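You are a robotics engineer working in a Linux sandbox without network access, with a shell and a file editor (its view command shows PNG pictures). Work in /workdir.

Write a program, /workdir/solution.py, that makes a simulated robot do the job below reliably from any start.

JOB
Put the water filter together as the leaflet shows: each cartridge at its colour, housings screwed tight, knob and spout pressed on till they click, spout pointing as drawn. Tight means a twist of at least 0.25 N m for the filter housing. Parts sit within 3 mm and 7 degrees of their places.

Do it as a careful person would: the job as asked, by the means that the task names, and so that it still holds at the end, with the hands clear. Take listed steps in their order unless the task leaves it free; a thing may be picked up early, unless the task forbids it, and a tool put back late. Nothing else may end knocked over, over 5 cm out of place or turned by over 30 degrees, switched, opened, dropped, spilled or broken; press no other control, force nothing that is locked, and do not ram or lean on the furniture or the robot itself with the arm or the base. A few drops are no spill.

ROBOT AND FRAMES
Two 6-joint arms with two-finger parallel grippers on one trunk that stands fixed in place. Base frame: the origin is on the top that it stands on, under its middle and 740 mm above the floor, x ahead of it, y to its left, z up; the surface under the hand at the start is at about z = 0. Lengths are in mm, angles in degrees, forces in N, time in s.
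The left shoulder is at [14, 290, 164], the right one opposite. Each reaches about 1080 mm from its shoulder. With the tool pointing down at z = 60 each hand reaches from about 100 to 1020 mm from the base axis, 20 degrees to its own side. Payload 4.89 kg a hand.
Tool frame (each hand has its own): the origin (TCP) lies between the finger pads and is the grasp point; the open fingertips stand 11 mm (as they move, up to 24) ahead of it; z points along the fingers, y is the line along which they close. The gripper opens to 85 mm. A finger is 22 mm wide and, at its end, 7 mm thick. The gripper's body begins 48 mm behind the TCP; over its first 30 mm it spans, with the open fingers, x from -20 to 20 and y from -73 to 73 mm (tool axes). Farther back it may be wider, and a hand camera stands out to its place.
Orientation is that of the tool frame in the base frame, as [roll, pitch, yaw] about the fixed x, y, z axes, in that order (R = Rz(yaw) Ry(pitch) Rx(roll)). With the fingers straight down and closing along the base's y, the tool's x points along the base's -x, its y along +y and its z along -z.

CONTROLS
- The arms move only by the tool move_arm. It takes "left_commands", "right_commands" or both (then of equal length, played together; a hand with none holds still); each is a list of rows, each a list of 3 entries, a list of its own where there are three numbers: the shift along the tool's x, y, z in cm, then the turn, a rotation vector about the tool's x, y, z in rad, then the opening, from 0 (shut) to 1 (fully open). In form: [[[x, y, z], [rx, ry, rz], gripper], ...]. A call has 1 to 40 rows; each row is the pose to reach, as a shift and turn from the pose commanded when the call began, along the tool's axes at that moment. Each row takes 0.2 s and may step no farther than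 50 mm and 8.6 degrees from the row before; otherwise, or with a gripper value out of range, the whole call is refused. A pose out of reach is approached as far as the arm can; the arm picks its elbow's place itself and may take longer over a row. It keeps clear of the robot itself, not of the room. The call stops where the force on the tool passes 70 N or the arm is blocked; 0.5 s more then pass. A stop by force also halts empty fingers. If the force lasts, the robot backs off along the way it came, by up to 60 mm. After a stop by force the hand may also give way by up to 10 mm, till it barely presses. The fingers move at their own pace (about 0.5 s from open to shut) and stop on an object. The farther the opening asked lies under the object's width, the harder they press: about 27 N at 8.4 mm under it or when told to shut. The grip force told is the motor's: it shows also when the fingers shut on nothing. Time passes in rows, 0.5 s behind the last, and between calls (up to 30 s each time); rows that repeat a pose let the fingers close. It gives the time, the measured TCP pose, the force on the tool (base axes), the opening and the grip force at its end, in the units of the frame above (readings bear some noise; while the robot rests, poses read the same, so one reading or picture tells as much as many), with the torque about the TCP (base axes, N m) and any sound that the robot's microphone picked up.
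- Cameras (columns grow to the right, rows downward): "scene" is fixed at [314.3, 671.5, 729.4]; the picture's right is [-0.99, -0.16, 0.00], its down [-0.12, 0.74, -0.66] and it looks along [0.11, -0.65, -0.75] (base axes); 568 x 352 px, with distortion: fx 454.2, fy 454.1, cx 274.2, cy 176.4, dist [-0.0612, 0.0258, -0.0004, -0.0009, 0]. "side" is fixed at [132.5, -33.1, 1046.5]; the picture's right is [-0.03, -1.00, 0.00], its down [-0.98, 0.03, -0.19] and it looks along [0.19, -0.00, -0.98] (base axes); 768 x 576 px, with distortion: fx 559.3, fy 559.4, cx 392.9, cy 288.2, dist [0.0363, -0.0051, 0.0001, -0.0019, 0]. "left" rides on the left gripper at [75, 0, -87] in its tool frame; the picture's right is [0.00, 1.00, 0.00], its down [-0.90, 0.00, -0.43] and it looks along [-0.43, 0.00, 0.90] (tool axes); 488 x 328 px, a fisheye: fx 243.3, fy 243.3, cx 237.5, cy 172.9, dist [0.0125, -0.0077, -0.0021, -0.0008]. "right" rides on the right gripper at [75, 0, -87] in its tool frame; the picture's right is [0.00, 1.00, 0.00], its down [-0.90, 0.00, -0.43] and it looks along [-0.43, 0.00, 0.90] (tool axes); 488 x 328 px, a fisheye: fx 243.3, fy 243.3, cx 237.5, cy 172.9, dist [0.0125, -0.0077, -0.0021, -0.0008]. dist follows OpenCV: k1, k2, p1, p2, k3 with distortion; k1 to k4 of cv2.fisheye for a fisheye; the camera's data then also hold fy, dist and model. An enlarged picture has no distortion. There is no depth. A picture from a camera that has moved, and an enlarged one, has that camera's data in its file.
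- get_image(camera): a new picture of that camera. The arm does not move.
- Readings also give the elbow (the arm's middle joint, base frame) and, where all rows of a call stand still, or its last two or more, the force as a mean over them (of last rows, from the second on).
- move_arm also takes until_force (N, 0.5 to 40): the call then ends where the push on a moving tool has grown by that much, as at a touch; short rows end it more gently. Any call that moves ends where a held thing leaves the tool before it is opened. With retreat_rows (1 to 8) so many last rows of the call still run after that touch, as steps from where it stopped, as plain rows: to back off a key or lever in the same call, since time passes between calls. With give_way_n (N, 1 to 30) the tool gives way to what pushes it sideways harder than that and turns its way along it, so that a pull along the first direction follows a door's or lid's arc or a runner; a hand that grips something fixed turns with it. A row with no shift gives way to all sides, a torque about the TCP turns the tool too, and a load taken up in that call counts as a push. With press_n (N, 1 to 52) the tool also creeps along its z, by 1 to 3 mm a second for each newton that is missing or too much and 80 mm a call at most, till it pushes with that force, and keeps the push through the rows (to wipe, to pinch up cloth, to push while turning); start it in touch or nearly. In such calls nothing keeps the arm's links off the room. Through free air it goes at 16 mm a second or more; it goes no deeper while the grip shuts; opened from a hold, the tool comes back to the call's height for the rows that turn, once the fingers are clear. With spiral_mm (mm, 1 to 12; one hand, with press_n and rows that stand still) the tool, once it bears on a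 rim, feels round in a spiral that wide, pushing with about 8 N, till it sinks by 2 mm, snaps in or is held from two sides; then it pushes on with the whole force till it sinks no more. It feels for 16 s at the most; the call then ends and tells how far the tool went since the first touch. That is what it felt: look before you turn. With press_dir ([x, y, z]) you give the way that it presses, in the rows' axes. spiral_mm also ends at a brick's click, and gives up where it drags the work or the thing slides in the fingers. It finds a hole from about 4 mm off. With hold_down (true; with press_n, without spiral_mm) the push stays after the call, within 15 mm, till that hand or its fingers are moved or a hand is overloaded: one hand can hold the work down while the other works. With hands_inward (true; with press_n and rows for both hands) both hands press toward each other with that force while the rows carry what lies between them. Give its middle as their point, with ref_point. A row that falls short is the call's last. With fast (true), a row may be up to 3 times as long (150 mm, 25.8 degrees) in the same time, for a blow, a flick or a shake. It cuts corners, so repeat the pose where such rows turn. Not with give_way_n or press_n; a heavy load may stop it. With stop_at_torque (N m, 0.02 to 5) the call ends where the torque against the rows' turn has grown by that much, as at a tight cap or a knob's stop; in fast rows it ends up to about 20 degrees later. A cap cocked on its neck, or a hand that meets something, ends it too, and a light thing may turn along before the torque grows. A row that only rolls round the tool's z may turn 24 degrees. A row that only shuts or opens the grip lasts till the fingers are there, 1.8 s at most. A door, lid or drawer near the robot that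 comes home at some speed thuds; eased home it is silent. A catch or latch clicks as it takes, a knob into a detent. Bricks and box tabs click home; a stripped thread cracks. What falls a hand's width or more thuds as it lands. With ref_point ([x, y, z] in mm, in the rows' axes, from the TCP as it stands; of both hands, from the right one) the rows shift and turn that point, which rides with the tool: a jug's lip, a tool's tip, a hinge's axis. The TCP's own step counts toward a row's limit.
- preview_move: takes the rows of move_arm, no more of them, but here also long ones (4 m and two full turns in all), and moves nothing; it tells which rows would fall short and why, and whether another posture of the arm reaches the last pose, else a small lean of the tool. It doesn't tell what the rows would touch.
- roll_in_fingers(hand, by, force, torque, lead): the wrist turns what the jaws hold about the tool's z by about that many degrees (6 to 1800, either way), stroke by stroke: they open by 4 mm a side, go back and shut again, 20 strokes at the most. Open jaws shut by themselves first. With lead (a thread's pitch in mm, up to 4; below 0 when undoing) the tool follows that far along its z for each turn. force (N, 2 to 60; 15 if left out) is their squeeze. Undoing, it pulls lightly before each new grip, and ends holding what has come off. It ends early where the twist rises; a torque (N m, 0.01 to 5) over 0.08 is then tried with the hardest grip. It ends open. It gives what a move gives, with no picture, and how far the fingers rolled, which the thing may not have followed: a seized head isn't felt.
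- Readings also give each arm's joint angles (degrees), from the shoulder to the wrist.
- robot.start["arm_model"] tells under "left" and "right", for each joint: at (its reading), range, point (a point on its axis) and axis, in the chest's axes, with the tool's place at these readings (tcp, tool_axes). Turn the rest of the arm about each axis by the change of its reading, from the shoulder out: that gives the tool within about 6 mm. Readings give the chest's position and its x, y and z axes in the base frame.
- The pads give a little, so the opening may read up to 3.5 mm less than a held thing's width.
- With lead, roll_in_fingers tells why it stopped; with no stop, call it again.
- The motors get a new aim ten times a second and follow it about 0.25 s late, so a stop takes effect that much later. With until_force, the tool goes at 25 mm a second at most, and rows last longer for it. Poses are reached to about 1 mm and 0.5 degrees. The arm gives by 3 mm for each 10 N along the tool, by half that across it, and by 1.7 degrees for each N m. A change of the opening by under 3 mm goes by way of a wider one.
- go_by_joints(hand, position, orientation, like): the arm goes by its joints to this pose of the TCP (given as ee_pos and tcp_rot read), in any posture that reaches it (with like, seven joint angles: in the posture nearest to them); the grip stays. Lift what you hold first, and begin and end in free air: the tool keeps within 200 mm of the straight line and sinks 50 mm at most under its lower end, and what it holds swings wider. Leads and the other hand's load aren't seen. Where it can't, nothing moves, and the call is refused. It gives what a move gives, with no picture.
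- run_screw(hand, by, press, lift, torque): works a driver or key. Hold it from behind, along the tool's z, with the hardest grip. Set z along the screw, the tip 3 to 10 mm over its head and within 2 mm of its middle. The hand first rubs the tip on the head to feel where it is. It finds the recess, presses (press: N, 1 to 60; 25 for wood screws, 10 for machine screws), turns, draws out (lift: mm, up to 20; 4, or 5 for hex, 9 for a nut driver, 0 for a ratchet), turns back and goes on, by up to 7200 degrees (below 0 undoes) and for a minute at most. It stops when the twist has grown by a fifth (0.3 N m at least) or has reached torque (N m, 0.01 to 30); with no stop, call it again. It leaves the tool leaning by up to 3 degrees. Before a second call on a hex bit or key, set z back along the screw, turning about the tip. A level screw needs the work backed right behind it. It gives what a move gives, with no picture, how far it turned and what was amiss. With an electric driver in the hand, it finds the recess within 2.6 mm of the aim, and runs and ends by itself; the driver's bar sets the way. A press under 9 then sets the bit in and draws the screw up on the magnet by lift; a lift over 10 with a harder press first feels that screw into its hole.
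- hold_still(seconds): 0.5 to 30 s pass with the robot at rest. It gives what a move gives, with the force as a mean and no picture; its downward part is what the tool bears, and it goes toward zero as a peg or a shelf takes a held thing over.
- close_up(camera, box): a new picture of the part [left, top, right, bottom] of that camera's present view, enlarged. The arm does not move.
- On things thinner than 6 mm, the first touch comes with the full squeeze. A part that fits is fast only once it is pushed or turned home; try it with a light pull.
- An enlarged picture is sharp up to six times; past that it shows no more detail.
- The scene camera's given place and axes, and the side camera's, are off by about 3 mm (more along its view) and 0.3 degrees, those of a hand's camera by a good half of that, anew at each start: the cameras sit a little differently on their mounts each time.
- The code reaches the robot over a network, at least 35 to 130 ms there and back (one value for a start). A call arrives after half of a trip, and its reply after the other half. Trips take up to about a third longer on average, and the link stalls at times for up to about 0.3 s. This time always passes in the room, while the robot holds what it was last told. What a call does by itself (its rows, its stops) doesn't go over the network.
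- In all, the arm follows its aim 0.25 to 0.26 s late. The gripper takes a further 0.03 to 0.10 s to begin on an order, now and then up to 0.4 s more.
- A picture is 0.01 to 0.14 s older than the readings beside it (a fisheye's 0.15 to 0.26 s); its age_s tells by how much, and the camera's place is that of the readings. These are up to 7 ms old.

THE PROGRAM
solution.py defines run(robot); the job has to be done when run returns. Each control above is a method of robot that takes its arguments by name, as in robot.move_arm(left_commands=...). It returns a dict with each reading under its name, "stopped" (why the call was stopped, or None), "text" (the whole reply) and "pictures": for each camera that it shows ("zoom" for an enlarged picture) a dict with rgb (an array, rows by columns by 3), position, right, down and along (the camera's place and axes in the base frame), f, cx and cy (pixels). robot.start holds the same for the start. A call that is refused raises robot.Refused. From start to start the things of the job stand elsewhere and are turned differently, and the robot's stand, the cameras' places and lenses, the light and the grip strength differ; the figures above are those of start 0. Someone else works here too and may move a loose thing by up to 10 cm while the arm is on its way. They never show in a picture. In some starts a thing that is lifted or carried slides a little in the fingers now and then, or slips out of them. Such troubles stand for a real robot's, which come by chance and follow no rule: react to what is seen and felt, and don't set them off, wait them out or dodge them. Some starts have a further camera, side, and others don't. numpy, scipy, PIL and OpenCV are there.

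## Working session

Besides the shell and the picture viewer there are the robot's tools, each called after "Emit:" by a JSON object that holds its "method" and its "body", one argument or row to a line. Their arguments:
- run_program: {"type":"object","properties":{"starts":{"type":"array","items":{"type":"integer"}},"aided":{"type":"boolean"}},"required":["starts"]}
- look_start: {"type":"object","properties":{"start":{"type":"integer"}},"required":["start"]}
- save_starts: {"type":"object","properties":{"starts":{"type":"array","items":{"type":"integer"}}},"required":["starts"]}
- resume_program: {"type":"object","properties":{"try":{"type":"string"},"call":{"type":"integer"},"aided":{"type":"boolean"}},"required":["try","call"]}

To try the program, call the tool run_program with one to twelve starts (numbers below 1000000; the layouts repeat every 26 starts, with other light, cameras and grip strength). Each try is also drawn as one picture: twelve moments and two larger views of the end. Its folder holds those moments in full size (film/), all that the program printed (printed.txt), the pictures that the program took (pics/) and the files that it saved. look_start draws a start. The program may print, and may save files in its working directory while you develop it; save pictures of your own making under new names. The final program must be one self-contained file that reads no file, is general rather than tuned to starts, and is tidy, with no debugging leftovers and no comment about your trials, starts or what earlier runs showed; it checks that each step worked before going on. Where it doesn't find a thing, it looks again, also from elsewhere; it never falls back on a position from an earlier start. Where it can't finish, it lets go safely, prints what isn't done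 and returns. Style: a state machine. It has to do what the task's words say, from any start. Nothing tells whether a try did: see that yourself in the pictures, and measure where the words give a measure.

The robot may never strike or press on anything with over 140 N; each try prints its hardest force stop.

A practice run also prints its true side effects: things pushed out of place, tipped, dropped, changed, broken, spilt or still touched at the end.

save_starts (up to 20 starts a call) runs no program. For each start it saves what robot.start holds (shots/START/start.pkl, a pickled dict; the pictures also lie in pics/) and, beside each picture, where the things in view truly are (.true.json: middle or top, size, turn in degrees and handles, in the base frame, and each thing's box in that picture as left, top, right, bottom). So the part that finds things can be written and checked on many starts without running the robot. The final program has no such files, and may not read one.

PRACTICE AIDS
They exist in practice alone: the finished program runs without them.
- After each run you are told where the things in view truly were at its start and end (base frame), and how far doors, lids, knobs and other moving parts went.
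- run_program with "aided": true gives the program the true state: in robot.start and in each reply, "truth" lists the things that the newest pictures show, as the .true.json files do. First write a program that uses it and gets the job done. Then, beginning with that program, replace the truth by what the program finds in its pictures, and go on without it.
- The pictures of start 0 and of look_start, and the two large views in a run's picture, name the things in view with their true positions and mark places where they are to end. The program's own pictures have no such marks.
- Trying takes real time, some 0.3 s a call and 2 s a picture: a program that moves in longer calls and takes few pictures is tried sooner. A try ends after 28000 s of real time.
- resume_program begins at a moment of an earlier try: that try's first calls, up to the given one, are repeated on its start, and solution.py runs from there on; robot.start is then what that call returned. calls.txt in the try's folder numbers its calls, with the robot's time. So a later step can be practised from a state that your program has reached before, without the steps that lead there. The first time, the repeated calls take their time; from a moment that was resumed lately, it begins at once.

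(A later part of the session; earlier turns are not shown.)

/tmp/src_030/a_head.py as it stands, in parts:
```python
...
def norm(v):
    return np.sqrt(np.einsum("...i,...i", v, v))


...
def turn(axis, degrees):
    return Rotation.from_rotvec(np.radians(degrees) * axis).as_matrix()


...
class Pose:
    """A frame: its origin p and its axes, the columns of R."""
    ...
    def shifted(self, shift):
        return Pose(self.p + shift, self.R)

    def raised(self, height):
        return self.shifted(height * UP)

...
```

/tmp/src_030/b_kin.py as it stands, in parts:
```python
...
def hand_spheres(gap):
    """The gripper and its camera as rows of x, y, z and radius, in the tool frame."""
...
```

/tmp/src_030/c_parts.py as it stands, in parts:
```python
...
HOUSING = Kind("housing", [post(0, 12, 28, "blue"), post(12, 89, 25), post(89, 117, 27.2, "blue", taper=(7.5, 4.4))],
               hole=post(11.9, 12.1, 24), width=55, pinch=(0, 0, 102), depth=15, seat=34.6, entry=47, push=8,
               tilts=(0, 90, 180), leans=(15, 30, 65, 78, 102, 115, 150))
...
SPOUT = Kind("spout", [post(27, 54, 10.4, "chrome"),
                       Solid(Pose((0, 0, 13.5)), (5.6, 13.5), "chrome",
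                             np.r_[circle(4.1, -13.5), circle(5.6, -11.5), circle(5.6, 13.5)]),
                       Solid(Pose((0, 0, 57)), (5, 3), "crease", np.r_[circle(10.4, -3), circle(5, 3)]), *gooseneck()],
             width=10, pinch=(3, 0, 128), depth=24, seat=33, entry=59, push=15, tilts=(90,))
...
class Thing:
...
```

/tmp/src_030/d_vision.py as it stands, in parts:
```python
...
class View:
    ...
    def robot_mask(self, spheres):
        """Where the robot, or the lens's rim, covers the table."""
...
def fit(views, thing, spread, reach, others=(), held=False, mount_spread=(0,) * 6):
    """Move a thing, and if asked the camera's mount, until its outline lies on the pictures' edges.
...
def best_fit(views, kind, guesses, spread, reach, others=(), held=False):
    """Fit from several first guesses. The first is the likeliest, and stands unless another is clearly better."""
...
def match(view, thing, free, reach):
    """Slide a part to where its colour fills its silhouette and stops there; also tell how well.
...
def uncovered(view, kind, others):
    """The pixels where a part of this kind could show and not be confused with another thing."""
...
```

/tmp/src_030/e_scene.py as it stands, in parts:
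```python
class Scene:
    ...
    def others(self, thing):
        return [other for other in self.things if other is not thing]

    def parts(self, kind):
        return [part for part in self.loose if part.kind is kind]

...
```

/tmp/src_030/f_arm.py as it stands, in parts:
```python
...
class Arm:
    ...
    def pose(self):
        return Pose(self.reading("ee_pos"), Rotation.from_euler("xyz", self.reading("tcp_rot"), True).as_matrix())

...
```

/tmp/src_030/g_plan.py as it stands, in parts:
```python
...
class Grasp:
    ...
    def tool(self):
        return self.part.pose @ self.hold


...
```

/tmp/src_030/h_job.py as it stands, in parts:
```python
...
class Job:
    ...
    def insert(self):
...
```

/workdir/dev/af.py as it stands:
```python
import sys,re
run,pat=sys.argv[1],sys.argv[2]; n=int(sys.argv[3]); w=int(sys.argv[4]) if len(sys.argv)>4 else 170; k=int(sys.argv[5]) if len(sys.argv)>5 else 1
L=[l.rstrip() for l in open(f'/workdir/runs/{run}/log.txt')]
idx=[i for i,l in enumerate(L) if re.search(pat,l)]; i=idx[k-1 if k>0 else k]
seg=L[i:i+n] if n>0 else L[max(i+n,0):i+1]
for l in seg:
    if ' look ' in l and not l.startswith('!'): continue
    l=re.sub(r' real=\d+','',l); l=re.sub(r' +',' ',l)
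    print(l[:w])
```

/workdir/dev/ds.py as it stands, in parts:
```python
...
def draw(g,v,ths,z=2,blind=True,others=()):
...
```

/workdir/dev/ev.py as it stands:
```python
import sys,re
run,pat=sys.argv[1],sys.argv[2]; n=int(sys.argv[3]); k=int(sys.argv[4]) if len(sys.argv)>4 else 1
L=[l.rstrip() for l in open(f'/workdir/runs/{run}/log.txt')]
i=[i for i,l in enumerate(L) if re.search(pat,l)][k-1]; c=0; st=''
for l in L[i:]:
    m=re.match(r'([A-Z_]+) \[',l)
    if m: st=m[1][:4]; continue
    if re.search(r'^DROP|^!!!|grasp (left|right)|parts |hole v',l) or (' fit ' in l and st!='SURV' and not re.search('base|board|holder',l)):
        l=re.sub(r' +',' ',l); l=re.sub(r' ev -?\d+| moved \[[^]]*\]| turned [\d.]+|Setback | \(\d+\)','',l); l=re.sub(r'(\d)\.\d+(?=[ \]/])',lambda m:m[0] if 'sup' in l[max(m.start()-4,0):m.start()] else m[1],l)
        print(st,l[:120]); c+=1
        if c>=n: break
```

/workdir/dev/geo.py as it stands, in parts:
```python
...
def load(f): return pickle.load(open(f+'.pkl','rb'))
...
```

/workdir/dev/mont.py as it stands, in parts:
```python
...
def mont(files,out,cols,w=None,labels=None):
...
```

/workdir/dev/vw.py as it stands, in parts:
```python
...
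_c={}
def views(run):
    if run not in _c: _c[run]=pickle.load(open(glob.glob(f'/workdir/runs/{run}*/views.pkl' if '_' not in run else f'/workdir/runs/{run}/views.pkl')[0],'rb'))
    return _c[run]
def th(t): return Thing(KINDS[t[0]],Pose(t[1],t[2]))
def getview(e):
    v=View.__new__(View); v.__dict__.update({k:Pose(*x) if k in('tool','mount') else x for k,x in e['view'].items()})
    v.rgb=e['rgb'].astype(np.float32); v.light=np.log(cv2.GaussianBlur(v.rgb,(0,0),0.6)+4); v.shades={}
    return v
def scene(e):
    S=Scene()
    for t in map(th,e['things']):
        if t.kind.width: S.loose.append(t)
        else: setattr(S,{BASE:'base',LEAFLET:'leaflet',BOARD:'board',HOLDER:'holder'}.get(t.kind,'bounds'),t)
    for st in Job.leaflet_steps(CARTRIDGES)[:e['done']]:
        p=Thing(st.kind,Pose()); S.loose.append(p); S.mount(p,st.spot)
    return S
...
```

View /tmp/m.png

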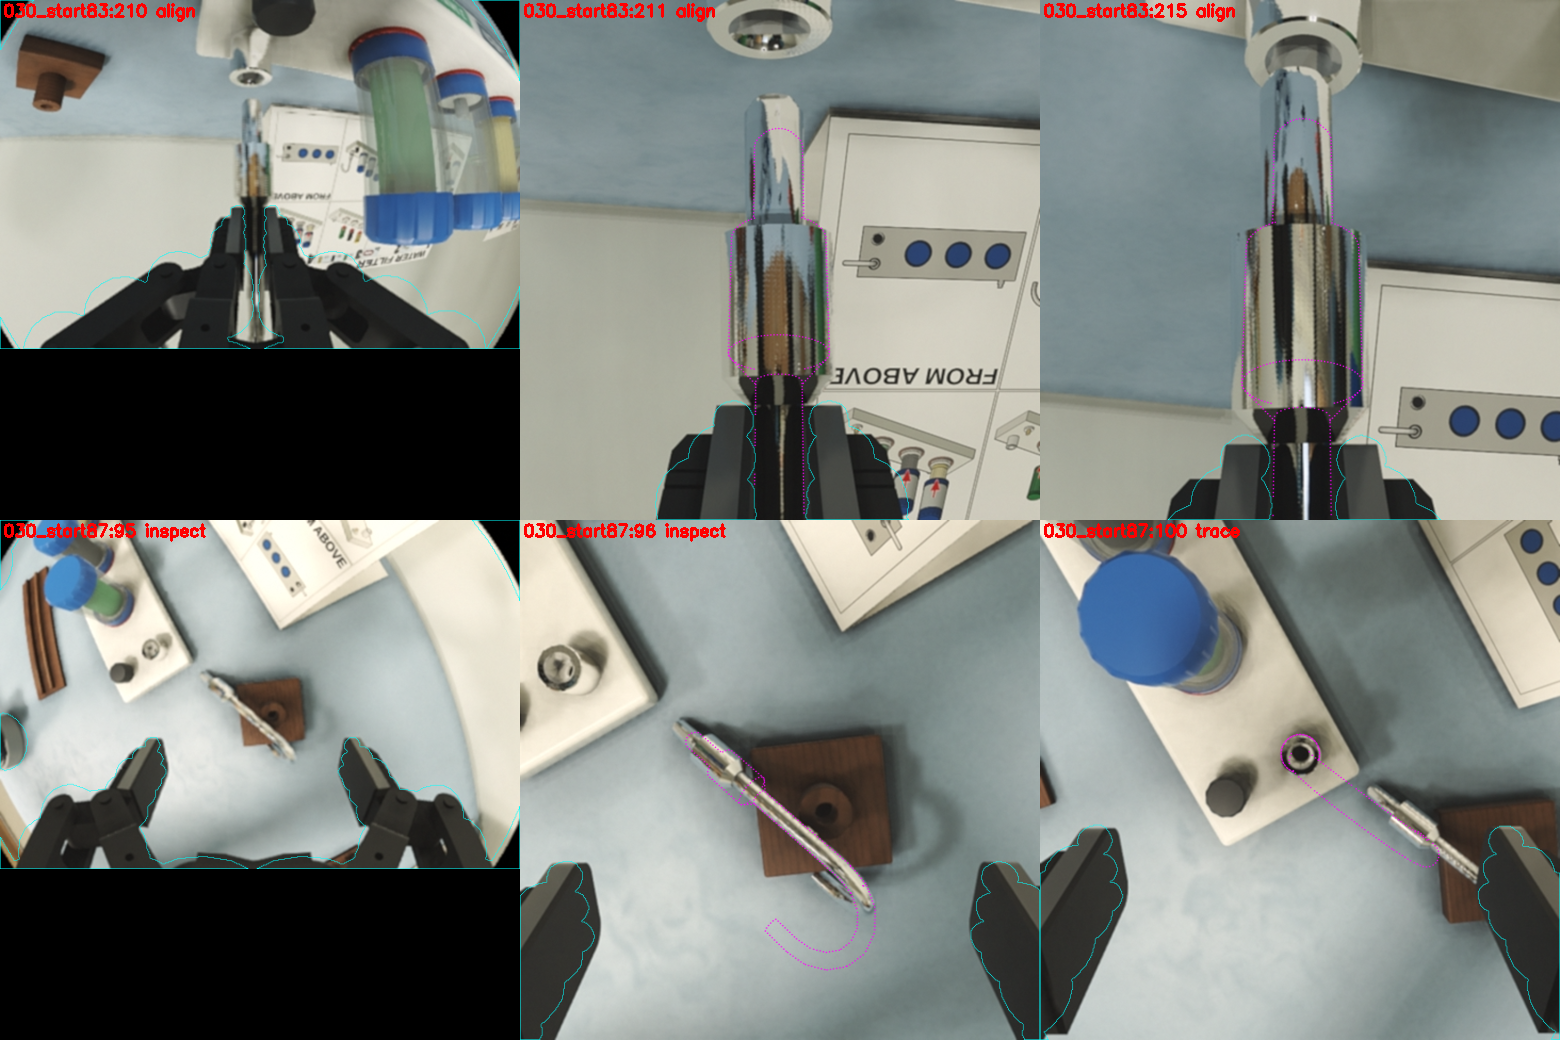

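```bash
cd /workdir/dev; cat > /tmp/t1.py <<'E'
import sys; sys.path.insert(0,'/workdir/dev')
from vw import *
np.set_printoptions(precision=1,suppress=True)
for i in (211,227,243):
    e=views('030_start83')[i]; v=getview(e); load=th(e['load'])
    hand=hand_spheres(10); v.blind=v.robot_mask(np.c_[v.tool(hand[:,:3]),hand[:,3]])
    print(i,'load',load.pose.p,'tilt',load.pose.tilt,(v.tool@load.pose).tilt,[ (t['centre'],t['tilt']) for t in e['truth'] if 'spout' in t['name'] and 'holder' not in t['name']], (v.tool@load.pose)((27.5,0,81)))
    res=[]
    for along,across,swing in product(range(-15,16,5),(-5,0,5),range(-16,17,4)):
        g=Pose(along*load.pose.axis+across*np.cross(Y,load.pose.axis),turn(Y,swing))@load.pose
        f=fit([v],Thing(SPOUT,g),(3,.5,3,2,4,0),3,held=True); P=v.tool@f.pose
        res.append((f.evidence,f.support,along,across,swing,P.tilt,P((27.5,0,81))))
    for r in sorted(res,key=lambda r:-r[0])[:6]: print('  ',np.round(r[:2],2),r[2:5],round(r[5],1),r[6])
    for r in sorted(res,key=lambda r:-r[1])[:3]: print('  S',np.round(r[:2],2),r[2:5],round(r[5],1),r[6])
E
python3 /tmp/t1.py; python3 af.py 030_start83 'look 209' 22 200
```

```text
211 load [55.7 -0.2 53.8] tilt 120.12860419470657 0.2267985257616983 [([382.0, -85.0, 155.0], 1)] [381.3 -86.1 156.1]
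   [67.5  0.4] (-15, 5, -16) 18.0 [389.5 -84.1 145.6]
   [61.3  0.3] (-10, 5, -16) 15.3 [389.4 -84.1 150.8]
   [56.1  0.4] (-15, 0, -16) 15.3 [386.7 -84.9 145.9]
   [56.1  0.4] (-5, 5, -12) 14.9 [389.7 -84.  153.2]
   [55.7  0.3] (-10, 0, -16) 16.7 [387.8 -84.6 150.5]
   [54.5  0.4] (-10, 5, -4) 8.1 [391.2 -83.6 146. ]
  S [44.5  0.5] (-5, 0, 0) 1.8 [388.4 -84.4 151.3]
  S [47.1  0.5] (0, 5, -12) 13.4 [388.7 -84.3 158.5]
  S [43.1  0.5] (-5, 5, 0) 1.1 [391.6 -83.5 151.6]
227 load [57.  -0.2 52.1] tilt 120.00343226999173 0.12543868670650968 [([386.0, -86.0, 155.0], 1)] [384.7 -87.1 157. ]
   [64.5  0.5] (-15, 0, -16) 18.2 [392.3 -85.3 145.7]
   [63.5  0.5] (-5, 5, -8) 9.6 [395.6 -84.3 152.7]
   [61.8  0.4] (-15, 5, -16) 18.4 [393.4 -84.9 145.7]
   [60.9  0.5] (-10, 5, -8) 10.1 [394.6 -84.6 149.1]
   [58.1  0.4] (-5, 5, -12) 15.3 [392.7 -85.1 153.2]
   [56.4  0.4] (-10, 0, -16) 14.7 [391.6 -85.4 151.4]
  S [46.6  0.5] (-5, 5, 4) 3.4 [394.  -84.8 151.2]
  S [60.9  0.5] (-10, 5, -8) 10.1 [394.6 -84.6 149.1]
  S [45.8  0.5] (-5, 0, 0) 0.9 [392.5 -85.2 151.5]
243 load [56.8 -0.2 52.5] tilt 119.78547731325963 0.1591313126256988 [([384.0, -86.0, 155.0], 1)] [383.5 -86.7 156.1]
   [61.3  0.3] (-10, 5, -16) 14.9 [391.8 -84.5 150.8]
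   [58.4  0.4] (-15, 5, -16) 17.6 [391.2 -84.7 145.2]
   [48.1  0.5] (-5, 0, -16) 19.9 [387.1 -85.9 153.2]
   [47.6  0.4] (-5, 5, -16) 18.9 [389.1 -85.3 153.6]
   [47.4  0.3] (-5, 5, -12) 15.1 [391.9 -84.5 152.8]
   [46.7  0.3] (-10, 5, -12) 11.5 [390.5 -84.9 149. ]
  S [24.7  0.5] (15, -5, -8) 9.1 [374.  -89.2 175. ]
  S [44.9  0.5] (0, 5, -16) 18.4 [388.4 -85.5 158.8]
  S [43.2  0.5] (-5, 5, -4) 1.5 [395.6 -83.4 151.7]
 fit v209 spout sup 0.68 ev 0 at [ 355.2 -145.8 13. ] moved [ 0.8 -0. -0.9] turned 0.8 err [0. 0.8 0.6] tilt 92.2/93 yaw -179 (1)
GRASP [10 spout sb1] t=1793 #836
 #837 r1 [357.4, -220.7, 73.6] [179.1, -32.3, 91.8] F [-0.5, -0.2, -0.5] Mz 0.01 gap 27.9
 #838 r10 {'until_force': 4} [357.0, -221.4, 26.0] [179.2, -32.2, 91.3] F [0.0, -0.6, 0.1] Mz -0.02 gap 27.9 stopped in row 10 (right hand): touch
 #839 r1 [357.0, -221.5, 28.3] [179.1, -32.2, 91.3] F [0.0, 0.2, -0.4] Mz -0.02 gap 27.9
 #840 r1 [357.1, -221.6, 28.7] [179.1, -32.3, 91.3] F [0.5, -0.5, 2.8] Mz 0.01 gap 9.8
 #841 r4 [355.5, -221.2, 76.5] [179.1, -32.2, 91.3] F [-0.8, 0.1, -1.1] Mz -0.01 gap 9.8
CARRY [10 spout sb1] t=1803 #841
 #843 r20 [356.5, -64.1, 150.4] [179.9, 59.8, -165.3] F [0.3, 0.5, 0.0] Mz -0.01 gap 9.8
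ALIGN [10 spout sb1] t=1808 #843
 fit v211 spout HELD sup 0.40 ev 66 at [406.7 -51.1 68.4] moved [-11.2 0.1 32.4] turned 17.9 err [ 8. 1. -9.4] tilt 17.7/1 (1)
!!! align Setback the spout is not to be made out in the fingers
RECOVER [10 spout sb2] t=1808 #845
 #847 r6 [357.8, -65.4, 210.2] [179.9, 59.7, -165.3] F [0.2, 0.1, -0.9] Mz -0.01 gap 9.8
CARRY [10 spout sb2] t=1823 #847
 #849 r4 [357.2, -66.2, 150.6] [179.9, 59.8, -165.3] F [-0.2, 0.6, 0.5] Mz 0.07 gap 9.8
ALIGN [10 spout sb2] t=1825 #849
```

```bash
cd /workdir/dev; cat > /tmp/t2.py <<'E'
import sys; sys.path.insert(0,'/workdir/dev')
from vw import *
ims=[]
for run,i in (('030_start83',211),('030_start83',243),('030_start83',209)):
    e=views(run)[i]; v=getview(e)
    if e['load']:
        load=th(e['load']); ims.append(draw(G,v,[Thing(SPOUT,v.tool@load.pose)]))
    else: ims.append(draw(G,v,[th(e['fits'][-1])]))
mont(ims,'/tmp/m.png',3,520,['a','b','c'])
E
python3 /tmp/t2.py; grep -l "spout HELD" /workdir/runs/028*/log.txt /workdir/runs/030*/log.txt | while read f; do echo $f $(grep "spout HELD" $f | sed -E 's/.*sup ([0-9.]+).*moved \[([^]]*)\] turned ([0-9.]+) err \[([^]]*)\] tilt ([^ ]*).*/\1 t\3 e[\4] \5;/' | tr -s ' ' | head -5); done
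```

```text
/workdir/runs/028_start53/log.txt 0.71 t2.9 e[-0.7 -0.2 -2.5] 2.3/1; 0.58 t0.6 e[ 7.5 -0.6 -5. ] 0.8/3; 0.61 t1.8 e[ 7. -0.3 -5.1] 1.7/3; 0.67 t2.0 e[-2.7 3.2 -2.8] 1.0/1; 0.67 t0.8 e[-2.4 2.2 -3. ] 0.7/1;
/workdir/runs/028_start56/log.txt 0.64 t1.2 e[-3.5 1.5 -1.8] 1.1/2; 0.72 t1.3 e[-5.9 3.4 -2.8] 1.6/1; 0.77 t0.5 e[-6.7 3.2 -2.7] 0.8/1;
/workdir/runs/028_start58/log.txt 0.66 t2.3 e[ 1.8 2.9 -2.4] 2.0/2; 0.64 t0.7 e[ 1.2 2.9 -2.6] 0.5/1; 0.79 t0.4 e[ 0.2 0.8 -1.2] 0.4/0;
/workdir/runs/028_start62/log.txt 0.68 t3.2 e[ 1.1 -0.7 -1.9] 2.8/1; 0.66 t0.7 e[ 0.3 -0.1 -1.1] 0.5/3; 0.66 t0.7 e[-0.1 -0.8 -1.2] 0.9/3; 0.69 t0.2 e[-0.3 -0.2 -1.2] 0.1/3; 0.81 t0.9 e[-0.6 -0. -2.8] 0.7/0;
/workdir/runs/028_start63/log.txt 0.69 t2.2 e[ 5.1 0.8 -2.3] 1.7/1; 0.65 t0.6 e[ 6.7 1. -3. ] 0.6/0; 0.90 t1.0 e[-0.4 0. -1.7] 1.1/1; 0.90 t0.1 e[-0.5 0.9 -1.9] 0.3/1;
/workdir/runs/028_start67/log.txt 0.63 t2.7 e[ 1.2 4.2 -3.8] 2.7/1; 0.61 t2.6 e[ 2.1 5.4 -3.9] 2.6/3; 0.54 t0.2 e[ 2.2 7.2 -2.9] 0.4/0; 0.67 t1.4 e[ 3.1 9.1 -3.5] 1.6/1; 0.60 t0.2 e[ 2.6 9.1 -3. ] 0.3/2;
/workdir/runs/028_start70/log.txt 0.67 t2.1 e[-1.7 0.8 -2.9] 1.7/1; 0.62 t0.6 e[-1.7 1.7 -2.5] 0.5/1; 0.66 t1.5 e[-0.9 0.3 -2.7] 1.3/1; 0.71 t0.4 e[-1.3 0.7 -2.5] 0.5/2; 0.67 t0.4 e[-2.4 2.3 -3.2] 0.7/2;
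/workdir/runs/028_start77/log.txt 0.68 t0.9 e[ 2.1 6.5 -2.2] 0.3/2; 0.62 t0.5 e[ 2. 7. -2.5] 0.4/2; 0.80 t1.1 e[ 0.6 1.2 -1.2] 1.2/0;
/workdir/runs/028_start78/log.txt 0.65 t3.7 e[ 0.9 -7. -0.1] 3.5/1; 0.68 t1.1 e[-0.5 -6. -1.3] 1.1/4; 0.69 t0.1 e[ 0.1 -6. -1. ] 0.2/3; 0.86 t0.7 e[-1. 0.5 -1.9] 0.6/0;
/workdir/runs/028_start79/log.txt 0.39 t16.2 e[ 4.6 -1.2 -4.6] 16.4/2; 0.62 t2.2 e[ 0.6 -0.8 -1.9] 2.1/2;
/workdir/runs/030_start81/log.txt 0.84 t2.6 e[-1.2 1. -1.8] 1.1/1; 0.84 t0.8 e[-1.6 1.1 -1. ] 0.8/1; 0.80 t1.3 e[ 0.7 -0.6 -2.9] 1.3/1; 0.80 t0.1 e[ 0.4 -0.2 -2. ] 0.4/0;
/workdir/runs/030_start82/log.txt 0.59 t1.4 e[ 3.9 1.3 -2.7] 0.8/1; 0.69 t0.5 e[ 4.6 0.9 -3.2] 0.3/1; 0.80 t0.6 e[ 0.4 0.4 -2. ] 0.6/0; 0.81 t0.0 e[ 0.3 0.8 -1.8] 0.1/1;
/workdir/runs/030_start83/log.txt 0.40 t17.9 e[ 8. 1. -9.4] 17.7/1; 0.48 t18.9 e[ 8.7 1.3 -9.6] 18.7/1; 0.39 t0.7 e[ 6.1 0.4 -11.6] 0.6/18; 0.41 t0.9 e[ 5.4 1.1 -12. ] 0.8/18; 0.42 t17.9 e[ 8.5 1.4 -9.4] 17.8/1;
/workdir/runs/030_start84/log.txt 0.67 t3.4 e[ 0.9 -1.5 -2.5] 2.4/4; 0.54 t3.3 e[ 2.8 -0.3 -4. ] 3.3/1; 0.56 t2.3 e[-2.3 -2.2 -2.8] 2.4/4; 0.50 t1.8 e[ 0.2 -0.9 -2.7] 1.4/6; 0.51 t9.2 e[-0.9 0.7 -1.1] 8.8/2;
/workdir/runs/030_start85/log.txt 0.66 t2.4 e[-0. 1.1 -1.7] 1.7/1; 0.69 t0.6 e[ 0.5 1.1 -1.8] 0.3/2; 0.84 t0.4 e[-0.5 0.9 -2.3] 0.3/0;
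/workdir/runs/030_start86/log.txt 0.63 t0.4 e[ 1.7 -0.5 -2.2] 0.2/2; 0.74 t1.2 e[ 0.2 0.3 -1.7] 1.4/1; 0.73 t0.1 e[ 0.6 -0. -2.1] 0.2/1;
/workdir/runs/030_start88/log.txt 0.62 t0.5 e[ 3.2 -0.2 -3.4] 0.4/2;
```

View /tmp/m.png

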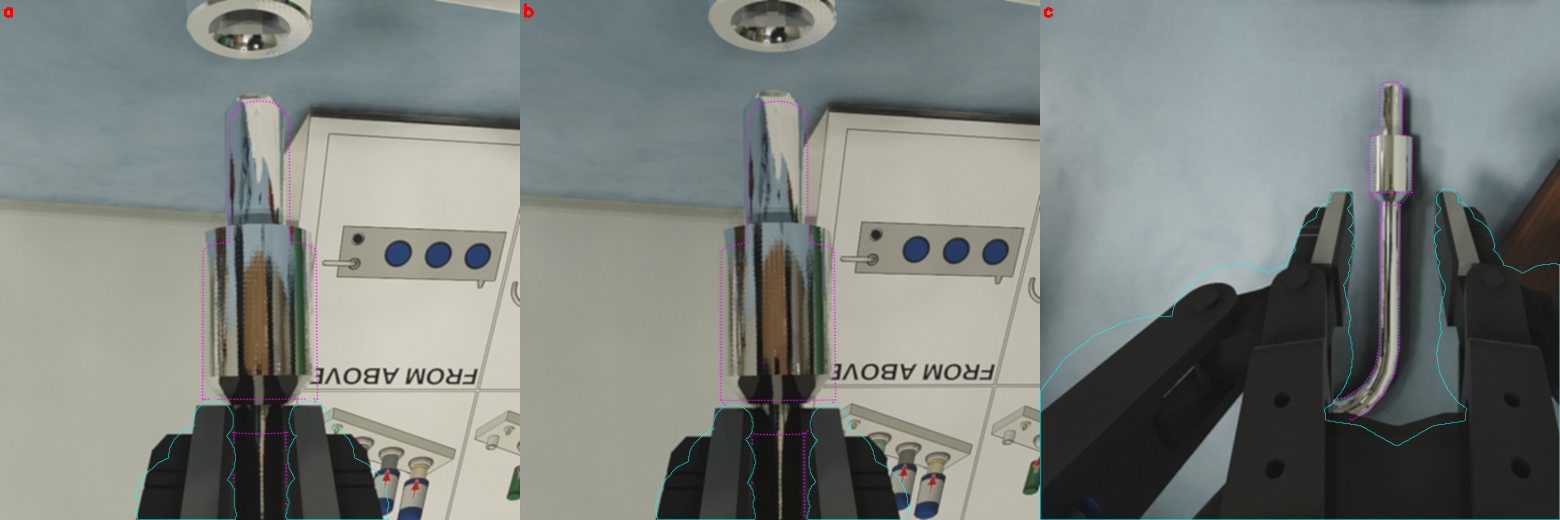

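```bash
cd /workdir; cat runs/030_start90/printed.txt | head -30; python3 dev/ev.py 030_start90 'DROP housing' 14; grep -n "look" runs/030_start90/log.txt | tail -2; python3 dev/af.py 030_start90 'fingers met' -8 220
```

```text
plan sCHKP
DROP yellow cartridge [394. 159.  80.]
carry: dropped on purpose
DROP black cartridge [370. 318.  51.]
carry: dropped on purpose
DROP green cartridge [393. 119. 191.]
carry: dropped on purpose
DROP housing [421.   6. 167.]
carry: dropped on purpose
grasp: the fingers met something on their way to the housing
grasp: the fingers met something on their way to the housing
grasp: the fingers met something on their way to the housing
grasp: the fingers met something on their way to the housing
grasp: the fingers met something on their way to the housing
grasp: the fingers met something on their way to the housing
grasp: the fingers met something on their way to the housing
Not done: the housing at (-120, 0) on the base.
Not done: the housing at (-35, 0) on the base.
Not done: the housing at (50, 0) on the base.
Not done: the knob at (138, -28) on the base.
Not done: the spout at (138, 24) on the base.
t 1947.0 real 3039 calls 1029
 DROP housing at [421. 5 167. ] row 7 of 10
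 !!! carry dropped on purpose
INSP  fit v148 housing sup 0.42 at [485 -53 27] err [ 0 -0 -0] tilt 90/90
INSP  parts [ 192. -181. 59.] tilt 0 axis 0; [ 310. -322. 58.] tilt 0 axis 0; [499. 4. 27.] tilt 90 axis 77
CHOO  grasp left UPRIGHT slant 0 cost 150 [508 46 39]
AIM  fit v149 housing sup 0.42 at [484 -52 27] err [ 0 0 -0] tilt 90/90
GRAS !!! grasp the fingers met something on their way to the housing
CHOO  grasp left UPRIGHT slant 0 cost 180 [508 46 39]
AIM  fit v158 housing sup 0.39 at [484 -52 27] err [ 0 0 -0] tilt 90/90
GRAS !!! grasp the fingers met something on their way to the housing
INSP  fit v170 housing sup 0.35 at [485 -52 28. ] err [0 0 1. ] tilt 90/90
INSP  parts [ 192. -181. 59.] tilt 0 axis 0; [ 310. -322. 58.] tilt 0 axis 0; [499. 4. 28.] tilt 90 axis 77
CHOO  grasp left UPRIGHT slant 20 cost 157 [510. 51 42]
AIM  fit v171 housing sup 0.36 at [486 -53 28. ] err [ 1 -0 1. ] tilt 90/90
977:   #1012 look 215
983:   #1015 look 216
 #671 l19 [508.6, 46.3, 99.0] [-179.5, 0.1, 76.5] F [0.2, 0.0, -0.6] Mz 0.03 gap 72.9
 grasp left UPRIGHT slant 0 cost 150 [508.6 46.2 39.1]
AIM [6 housing sb1] t=1223 #671
 fit v149 housing sup 0.42 ev 34 at [484.7 -52.3 27.1] moved [-0.3 0.8 0. ] turned 0.2 err [ 0.4 0.6 -0.2] tilt 90.2/90 (1)
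GRASP [6 housing sb1] t=1223 #673
 #674 l1 [508.6, 46.9, 87.8] [-179.5, 0.1, 76.5] F [-0.1, 0.3, 0.6] Mz 0.02 gap 72.9
 #675 l10 {'until_force': 4} [508.3, 46.7, 44.5] [-179.6, 0.1, 76.5] F [-1.2, -0.2, 2.6] Mz -0.03 gap 72.9 stopped in row 10 (left hand): touch
!!! grasp Setback the fingers met something on their way to the housing
```

```bash
cd /workdir; cat runs/030_start80/printed.txt | head -30; python3 dev/ev.py 030_start80 'DROP housing' 50
```

```text
plan scHKP
DROP housing [ 267. -133.   51.]
carry: dropped on purpose
align: the housing is not to be made out in the fingers
align: the housing is not to be made out in the fingers
align: the housing is not to be made out in the fingers
align: the housing is not to be made out in the fingers
align: the housing is not to be made out in the fingers
align: the housing is not to be made out in the fingers
Not done: the housing at (-120, 0) on the base.
Not done: the housing at (-35, 0) on the base.
Not done: the housing at (50, 0) on the base.
Not done: the knob at (138, -28) on the base.
Not done: the spout at (138, 24) on the base.
t 541.4 real 993 calls 328
 DROP housing at [ 267 -133 50] row 0 of 13
 !!! carry dropped on purpose
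INSP  fit v43 housing sup 0.61 at [ 274 -129 25] err [ 0 0 -1. ] tilt 89/90
INSP  parts [ 373. -144. 58.] tilt 0 axis 0; [ 366. -252. 58.] tilt 0 axis 0; [ 314. -173. 26.] tilt 90 axis -47
CHOO  grasp right ON_SIDE slant 1 cost 21 [ 284 -140 30]
INSP  fit v48 housing sup 0.37 at [ 346 -208 27] err [-6 7 -0] tilt 91/90
INSP  parts [ 373. -144. 58.] tilt 0 axis 0; [ 366. -252. 58.] tilt 0 axis 0; [ 307. -165. 26.] tilt 91 axis 132
CHOO  grasp right UPRIGHT slant 31 cost 111 [ 276 -131 29]
AIM  fit v49 housing sup 0.23 at [ 346 -211 27] err [-6 5 -0] tilt 91/90
INSP  fit v53 housing sup 0.53 at [ 223 -148 8] err [-0 0 7] tilt 0/180
INSP  parts [ 373. -144. 58.] tilt 0 axis 0; [ 366. -252. 58.] tilt 0 axis 0; [ 225. -148. 68.] tilt 0 axis 120
CHOO  grasp right SEAT slant 0 cost 14 [ 225. -147 116]
AIM  fit v54 housing sup 0.43 at [ 225 -148. 9] err [0 0 8] tilt 0/180
ALIG  fit v55 housing HELD sup 0.23 at [404 249 144] err [ 3 -0 1] tilt 2/179
ALIG !!! align the housing is not to be made out in the fingers
ALIG  fit v56 housing HELD sup 0.22 at [407 250 144] err [ 3 -0 1] tilt 1/180
ALIG !!! align the housing is not to be made out in the fingers
ALIG  fit v61 housing HELD sup 0.21 at [406 251. 142] err [ 3 -0. 0] tilt 1/180
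ALIG !!! align the housing is not to be made out in the fingers
INSP  fit v65 housing sup 0.52 at [ 223 -149 8] err [-0 -0 8] tilt 0/180
INSP  parts [ 373. -144. 58.] tilt 0 axis 0; [ 366. -252. 58.] tilt 0 axis 0; [ 224. -149. 68.] tilt 0 axis 115
CHOO  grasp right SEAT slant 0 cost 14 [ 224. -148 116]
AIM  fit v66 housing sup 0.48 at [ 224 -148 9] err [0 0 9. ] tilt 0/180
ALIG  fit v67 housing HELD sup 0.30 at [393 250 147] err [-4 -0 4] tilt 10/180
ALIG !!! align the housing is not to be made out in the fingers
ALIG  fit v68 housing HELD sup 0.28 at [391 249 147. ] err [-4. 0 3] tilt 10/180
ALIG !!! align the housing is not to be made out in the fingers
ALIG  fit v73 housing HELD sup 0.29 at [386 248 150] err [-6 -0 4] tilt 11/180
ALIG !!! align the housing is not to be made out in the fingers
```

```bash
cd /workdir; python3 dev/vw.py 3 520 030_start90:147 030_start90:148 030_start90:149 030_start80:43 030_start80:52 030_start80:53;  python3 dev/af.py 030_start80 'grasp right ON_SIDE' 26 200 | grep -v "fit v.. base"
```

```text
 grasp right ON_SIDE slant 1 cost 21 [ 284.7 -140.9 30.7]
AIM [6 housing sb1] t=278 #184
CHOOSE [6 housing sb1.25] t=278 #185
INSPECT [6 housing sb1.25] t=278 #185
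 #187 r23 [253.5, -134.1, 127.7] [177.4, 18.7, -68.1] F [0.2, 0.5, -0.3] Mz -0.02 gap 85.3
 #188 r4 [253.4, -131.4, 91.0] [179.9, 19.9, -60.1] F [0.1, 1.1, 1.0] Mz 0.02 gap 85.3
 #192 r24 [253.9, -135.1, 93.1] [174.6, -19.2, 136.6] F [-0.6, 0.5, 0.4] Mz 0.01 gap 85.3
 #193 r4 [253.5, -135.1, 89.7] [179.9, -20.3, 120.1] F [1.1, -0.3, -0.2] Mz -0.03 gap 85.3
 fit v48 housing sup 0.37 ev 23 at [ 346.6 -208.8 27.3] moved [ 1.5 -0.8 -0.7] turned 1.3 err [-6.7 7.5 -0.8] tilt 91.1/90 (2)
 parts [ 373. -144. 58.] tilt 0 axis 0; [ 366. -252. 58.] tilt 0 axis 0; [ 307. -165. 26.] tilt 91 axis 132
CHOOSE [6 housing sb1.25] t=294 #195
 #197 r10 [275.2, -132.2, 89.9] [-179.1, 31.1, 132.6] F [-0.3, -0.7, 0.3] Mz -0.01 gap 73.0
 grasp right UPRIGHT slant 31 cost 111 [ 276.3 -131.3 29.6]
AIM [6 housing sb1.25] t=310 #197
 fit v49 housing sup 0.23 ev 16 at [ 346.2 -211.9 27.3] moved [-0.4 -3.2 0. ] turned 1.1 err [-6.4 5.1 -0.8] tilt 91.1/90 (1)
GRASP [6 housing sb1.25] t=310 #199
 #200 r1 [276.4, -133.5, 78.1] [-179.1, 31.0, 131.5] F [-0.8, -0.5, -0.9] Mz 0.0 gap 73.0
 #201 r10 {'until_force': 4} [277.1, -133.2, 28.6] [-179.1, 31.0, 131.5] F [-0.5, -1.2, 0.5] Mz 0.0 gap 73.0
 #202 r1 [277.0, -133.2, 28.5] [-179.1, 31.1, 131.5] F [0.3, 0.4, 0.7] Mz 0.0 gap 54.4
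 #203 r4 [276.5, -134.2, 77.8] [-179.1, 30.9, 131.5] F [-0.9, -0.2, -0.1] Mz 0.0 gap 54.4
```

View /tmp/m.png

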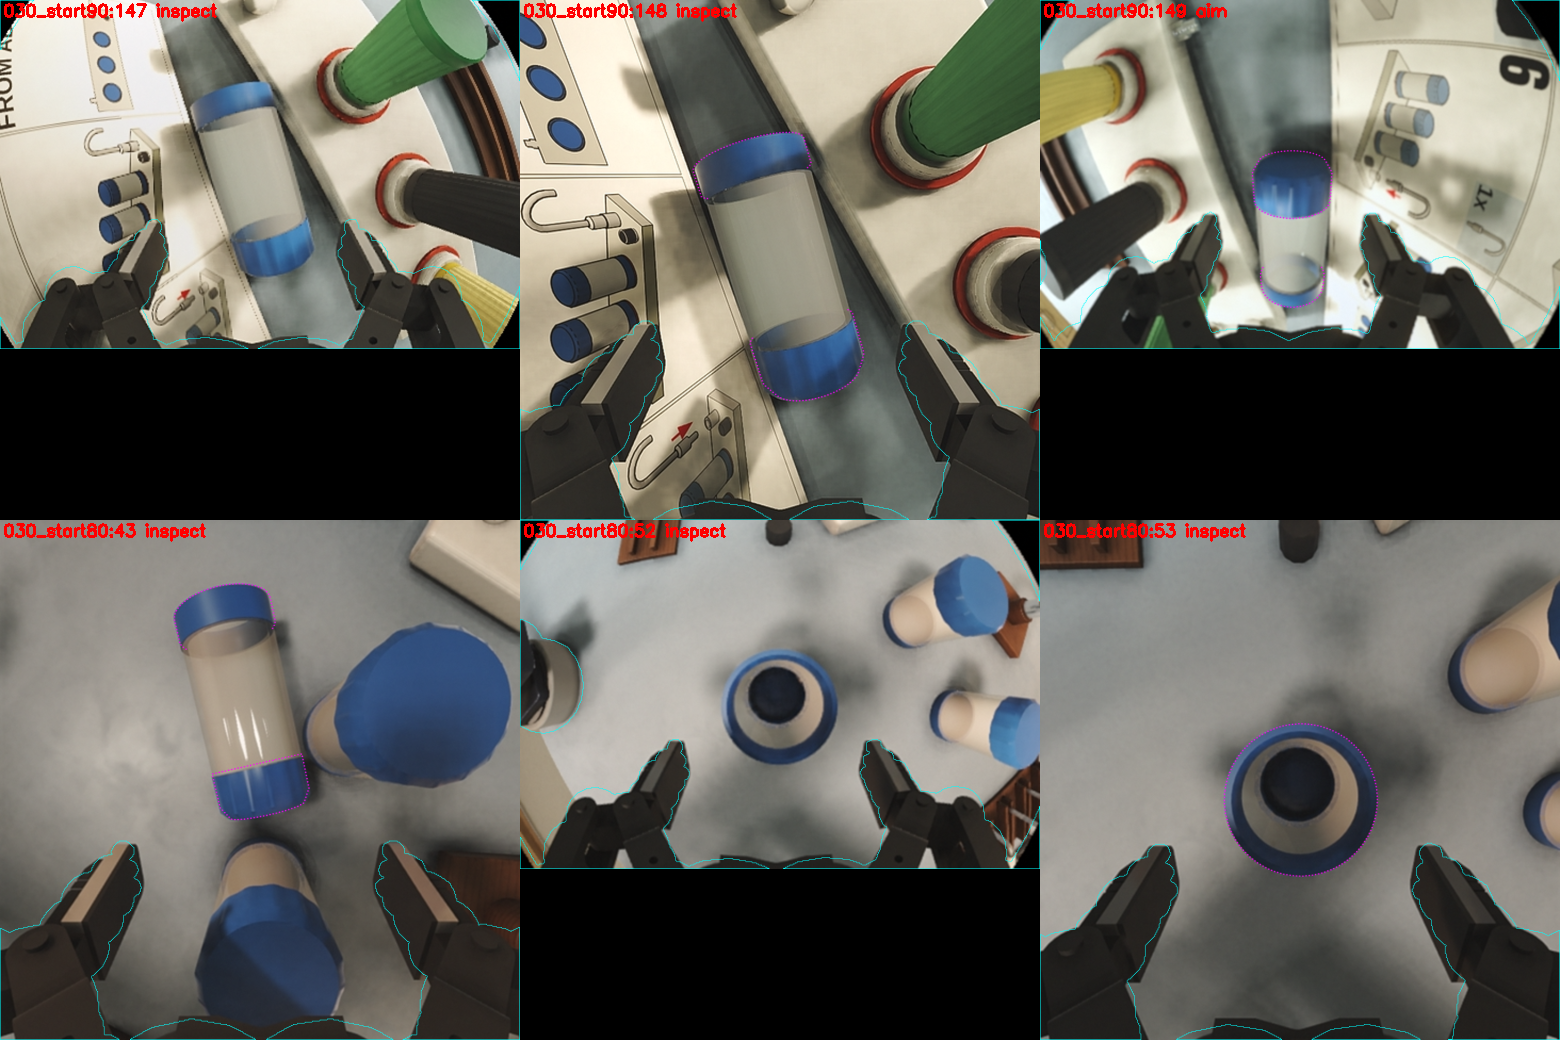

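```bash
cd /workdir; ls runs | sed 's/_.*//' | uniq -c | tr '\n' ' '; du -sh runs; cat > /tmp/t3.py <<'E'
import sys; sys.path.insert(0,'/workdir/dev')
from vw import *
import vw
np.set_printoptions(precision=2,suppress=True)
for d in sorted(glob.glob('/workdir/runs/0*/views.pkl')):
    run=d.split('/')[-2]
    if 'INSPECT [6' not in open(d.replace('views.pkl','log.txt')).read() and 'housing sb' not in ''.join(l for l in open(d.replace('views.pkl','log.txt')) if l.startswith('INSPECT')): continue
    V=views(run)
    for i,e in enumerate(V):
        fs=[f for f in e['fits'] if f[0]=='housing']
        if e['state']=='inspect' and fs and i>=3 and all(x['state']=='inspect' for x in V[i-3:i]):
            zs=[getview(V[i-2]),getview(e)]; v=getview(V[i-1]); S=scene(e)
            f=fs[-1] if len(fs)>1 and False else max(fs,key=lambda f:f[3]); part=Thing(HOUSING,Pose(f[1],f[2]))
            me=min(S.parts(HOUSING),key=lambda p:norm(p.middle-part.middle)); others=S.others(me)
            tr=min([t for t in V[i-1]['truth']+e['truth'] if 'housing' in t['name']],key=lambda t:norm(part.middle-t['centre']),default=None)
            out=[]
            for pose in (part.pose,part.reversed_pose):
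                pose=pose.raised(-(pose(HOUSING.skin)[:,2].min())) if pose(HOUSING.skin)[:,2].min()<12 else pose
                F=best_fit(zs,HOUSING,[pose,pose.shifted(8*pose.axis*(1,1,0)),pose.shifted(-8*pose.axis*(1,1,0))],(4,4,0,0,0,5),5,others); t=Thing(HOUSING,F.pose)
                out.append('tilt %3.0f sup %.2f ev %3.0f sc %s err %.0f'%(F.pose.tilt,F.support,F.evidence,np.array([match(z,t,uncovered(z,HOUSING,others),3)[0] for z in zs]),norm(t.middle-tr['centre']) if tr else -1))
            print(run,i,'true',tr and tr['tilt'],' | '.join(out))
    vw._c.clear()
E
python3 /tmp/t3.py
```

```text
      1 003       1 004       1 005       1 006       1 007       1 008       1 009       1 010       1 011       2 012       8 013       3 014       1 015       4 016       3 017       3 018      12 019      12 020      12 021      12 022      12 023       3 024      12 025      10 026      12 027      12 028      12 029      12 030 12G	runs
028_start58 48 true 0 tilt   0 sup 0.55 ev  61 sc [0.84 0.67] err 1 | tilt 180 sup 0.12 ev -12 sc [-0.14  0.26] err 2
029_start24 65 true 0 tilt   1 sup 0.66 ev  62 sc [0.8  0.78] err 1 | tilt 179 sup 0.19 ev  -2 sc [-0.17  0.29] err 2
029_start79 50 true 90 tilt  90 sup 0.37 ev  31 sc [0.81 0.63] err 1 | tilt  90 sup 0.17 ev  12 sc [0.01 0.56] err 6
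029_start79 55 true 0 tilt   0 sup 0.56 ev  58 sc [0.82 0.84] err 1 | tilt 180 sup 0.09 ev -16 sc [-0.16  0.28] err 3
030_start80 43 true 90 tilt  90 sup 0.18 ev  17 sc [0.76 0.87] err 2 | tilt  90 sup 0.43 ev  32 sc [0.45 0.42] err 2
030_start80 48 true 90 tilt  91 sup 0.30 ev  12 sc [0.04 0.01] err 11 | tilt  89 sup 0.37 ev  13 sc [0.14 0.01] err 3
030_start80 53 true 180 tilt   1 sup 0.19 ev  -1 sc [ 0.53 -0.17] err 1 | tilt 179 sup 0.33 ev  21 sc [0.08 0.27] err 1
030_start80 65 true 180 tilt   1 sup 0.18 ev  -3 sc [ 0.49 -0.1 ] err 1 | tilt 179 sup 0.40 ev  34 sc [0.09 0.27] err 1
030_start82 118 true 90 tilt  89 sup 0.35 ev  19 sc [0.59 0.77] err 2 | tilt  91 sup 0.26 ev   7 sc [0.57 0.33] err 2
030_start82 129 true 90 tilt  89 sup 0.44 ev  38 sc [0.83 0.72] err 2 | tilt  91 sup 0.27 ev  12 sc [0.34 0.48] err 3
030_start82 134 true 0 tilt   0 sup 0.59 ev  60 sc [0.84 0.86] err 1 | tilt 180 sup 0.15 ev -12 sc [-0.11  0.27] err 1
030_start82 148 true 90 tilt  90 sup 0.61 ev  53 sc [0.86 0.7 ] err 1 | tilt  90 sup 0.28 ev  12 sc [0.22 0.44] err 2
030_start82 153 true 0 tilt   0 sup 0.71 ev  78 sc [0.84 0.88] err 1 | tilt 180 sup 0.09 ev -18 sc [-0.15  0.26] err 2
030_start82 167 true 90 tilt  88 sup 0.28 ev   8 sc [0.1  0.82] err 4 | tilt  92 sup 0.31 ev  23 sc [0.5 0.5] err 11
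030_start82 172 true 0 tilt   0 sup 0.72 ev  76 sc [0.84 0.87] err 1 | tilt 180 sup 0.09 ev -18 sc [-0.16  0.29] err 2
030_start83 43 true 98 tilt  97 sup 0.32 ev  30 sc [0.56 0.56] err 1 | tilt  83 sup 0.24 ev   8 sc [0.5  0.48] err 2
030_start83 53 true 98 tilt  97 sup 0.34 ev  25 sc [0.77 0.55] err 1 | tilt  83 sup 0.14 ev   2 sc [0.28 0.5 ] err 1
030_start83 64 true 98 tilt  86 sup 0.33 ev  23 sc [0.07 0.61] err 12 | tilt  94 sup 0.07 ev -14 sc [0.61 0.23] err 10
030_start83 69 true 90 tilt  91 sup 0.37 ev  25 sc [0.85 0.63] err 1 | tilt  89 sup 0.24 ev   4 sc [0.   0.52] err 2
030_start83 74 true 0 tilt   0 sup 0.51 ev  52 sc [0.78 0.9 ] err 1 | tilt 180 sup 0.13 ev -14 sc [-0.14  0.24] err 2
030_start83 88 true 90 tilt  90 sup 0.38 ev  25 sc [0.62 0.74] err 1 | tilt  90 sup 0.31 ev  20 sc [0.5  0.46] err 3
030_start83 93 true 0 tilt   0 sup 0.62 ev  64 sc [0.77 0.89] err 1 | tilt 180 sup 0.14 ev -13 sc [-0.17  0.23] err 2
030_start83 110 true 90 tilt  89 sup 0.38 ev  21 sc [0.61 0.66] err 3 | tilt  91 sup 0.25 ev  11 sc [0.54 0.55] err 4
030_start83 115 true 90 tilt  91 sup 0.50 ev  44 sc [0.16 0.77] err 2 | tilt  89 sup 0.23 ev   3 sc [0.53 0.45] err 3
030_start83 120 true 90 tilt  91 sup 0.47 ev  39 sc [0.12 0.78] err 2 | tilt  89 sup 0.24 ev   7 sc [0.48 0.44] err 3
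030_start83 125 true 90 tilt  90 sup 0.51 ev  47 sc [0.19 0.78] err 2 | tilt  90 sup 0.26 ev  16 sc [0.55 0.45] err 2
030_start83 130 true 90 tilt  90 sup 0.51 ev  44 sc [0.13 0.75] err 1 | tilt  90 sup 0.21 ev   7 sc [0.49 0.47] err 3
030_start83 135 true 90 tilt  90 sup 0.58 ev  60 sc [0.86 0.78] err 2 | tilt  90 sup 0.18 ev  -4 sc [0.23 0.45] err 2
030_start83 140 true 90 tilt  91 sup 0.42 ev  38 sc [0.82 0.77] err 2 | tilt  89 sup 0.30 ev  17 sc [0.2  0.44] err 4
030_start83 145 true 90 tilt  91 sup 0.44 ev  46 sc [0.86 0.77] err 2 | tilt  89 sup 0.34 ev  16 sc [0.27 0.45] err 3
030_start83 150 true 90 tilt  89 sup 0.32 ev  23 sc [0.44 0.74] err 3 | tilt  91 sup 0.16 ev  10 sc [0.61 0.5 ] err 7
030_start83 155 true 90 tilt  90 sup 0.56 ev  52 sc [0.38 0.42] err 1 | tilt  90 sup 0.24 ev  18 sc [0.61 0.61] err 6
030_start83 160 true 90 tilt  89 sup 0.34 ev  30 sc [0.85 0.75] err 2 | tilt  91 sup 0.25 ev  12 sc [0.38 0.5 ] err 2
030_start83 165 true 90 tilt  89 sup 0.34 ev  21 sc [0.39 0.79] err 3 | tilt  91 sup 0.29 ev  11 sc [0.64 0.47] err 2
030_start83 170 true 90 tilt  90 sup 0.45 ev  42 sc [0.13 0.61] err 1 | tilt  90 sup 0.15 ev  12 sc [0.6  0.54] err 6
030_start83 175 true 0 tilt   0 sup 0.66 ev  68 sc [0.84 0.89] err 1 | tilt 180 sup 0.06 ev -18 sc [-0.16  0.24] err 2
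030_start84 42 true 90 tilt  89 sup 0.25 ev  12 sc [0.38 0.75] err 2 | tilt  91 sup 0.19 ev   2 sc [0.53 0.44] err 1
030_start84 47 true 0 tilt   0 sup 0.54 ev  61 sc [0.77 0.94] err 1 | tilt 180 sup 0.13 ev -17 sc [-0.15  0.22] err 2
030_start84 57 true 0 tilt   0 sup 0.63 ev  68 sc [0.8  0.92] err 1 | tilt 180 sup 0.09 ev -23 sc [-0.14  0.23] err 2
030_start84 69 true 90 tilt  90 sup 0.52 ev  45 sc [0.82 0.7 ] err 1 | tilt  90 sup 0.32 ev  16 sc [0.16 0.46] err 2
030_start84 74 true 0 tilt   0 sup 0.58 ev  62 sc [0.82 0.86] err 1 | tilt 180 sup 0.05 ev -22 sc [-0.2   0.24] err 2
030_start84 85 true 0 tilt   0 sup 0.71 ev  78 sc [0.79 0.9 ] err 0 | tilt 180 sup 0.11 ev -18 sc [-0.21  0.23] err 2
030_start85 140 true 90 tilt  90 sup 0.42 ev  31 sc [0.19 0.76] err 2 | tilt  90 sup 0.32 ev  15 sc [0.6  0.42] err 2
030_start85 150 true 90 tilt  90 sup 0.56 ev  53 sc [0.81 0.67] err 2 | tilt  90 sup 0.27 ev  10 sc [0.04 0.53] err 3
030_start85 158 true 90 tilt  90 sup 0.49 ev  43 sc [0.81 0.66] err 1 | tilt  90 sup 0.25 ev   6 sc [0.19 0.51] err 2
030_start85 163 true 0 tilt   0 sup 0.61 ev  66 sc [0.83 0.92] err 1 | tilt 180 sup 0.13 ev  -9 sc [-0.19  0.24] err 1
030_start86 95 true 0 tilt   0 sup 0.57 ev  53 sc [0.85 0.76] err 0 | tilt 180 sup 0.18 ev  -6 sc [-0.12  0.29] err 2
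030_start86 103 true 90 tilt  91 sup 0.38 ev  40 sc [0.85 0.69] err 1 | tilt  89 sup 0.22 ev   5 sc [0.12 0.5 ] err 2
030_start86 108 true 0 tilt   0 sup 0.60 ev  64 sc [0.8  0.88] err 1 | tilt 180 sup 0.11 ev -17 sc [-0.12  0.26] err 3
030_start86 119 true 90 tilt  90 sup 0.53 ev  44 sc [0.84 0.66] err 1 | tilt  90 sup 0.23 ev   3 sc [0.08 0.5 ] err 2
030_start86 124 true 0 tilt   0 sup 0.58 ev  60 sc [0.82 0.95] err 1 | tilt 180 sup 0.07 ev -17 sc [-0.17  0.24] err 2
030_start86 135 true 90 tilt  90 sup 0.55 ev  47 sc [0.83 0.66] err 1 | tilt  90 sup 0.16 ev  10 sc [-0.03  0.52] err 7
030_start86 140 true 0 tilt   0 sup 0.65 ev  71 sc [0.83 0.93] err 1 | tilt 180 sup 0.06 ev -21 sc [-0.14  0.23] err 2
030_start90 148 true 90 tilt  90 sup 0.36 ev  32 sc [0.7  0.63] err 1 | tilt  90 sup 0.07 ev -16 sc [-0.17  0.43] err 2
030_start90 170 true 90 tilt  90 sup 0.35 ev  25 sc [0.22 0.73] err 1 | tilt  90 sup 0.24 ev   9 sc [0.55 0.38] err 3
030_start91 98 true 90 tilt  90 sup 0.46 ev  36 sc [0.15 0.8 ] err 2 | tilt  90 sup 0.28 ev  12 sc [0.64 0.42] err 3
030_start91 103 true 0 tilt   0 sup 0.62 ev  64 sc [0.66 0.91] err 1 | tilt 180 sup 0.13 ev -15 sc [-0.3   0.24] err 3
030_start91 114 true 90 tilt  90 sup 0.51 ev  47 sc [0.81 0.61] err 1 | tilt  90 sup 0.18 ev   5 sc [0.14 0.54] err 6
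030_start91 119 true 0 tilt   0 sup 0.64 ev  67 sc [0.81 0.92] err 1 | tilt 180 sup 0.12 ev -17 sc [-0.19  0.23] err 2
030_start91 133 true 0 tilt   0 sup 0.64 ev  71 sc [0.75 0.93] err 1 | tilt 180 sup 0.07 ev -19 sc [-0.14  0.22] err 2
```

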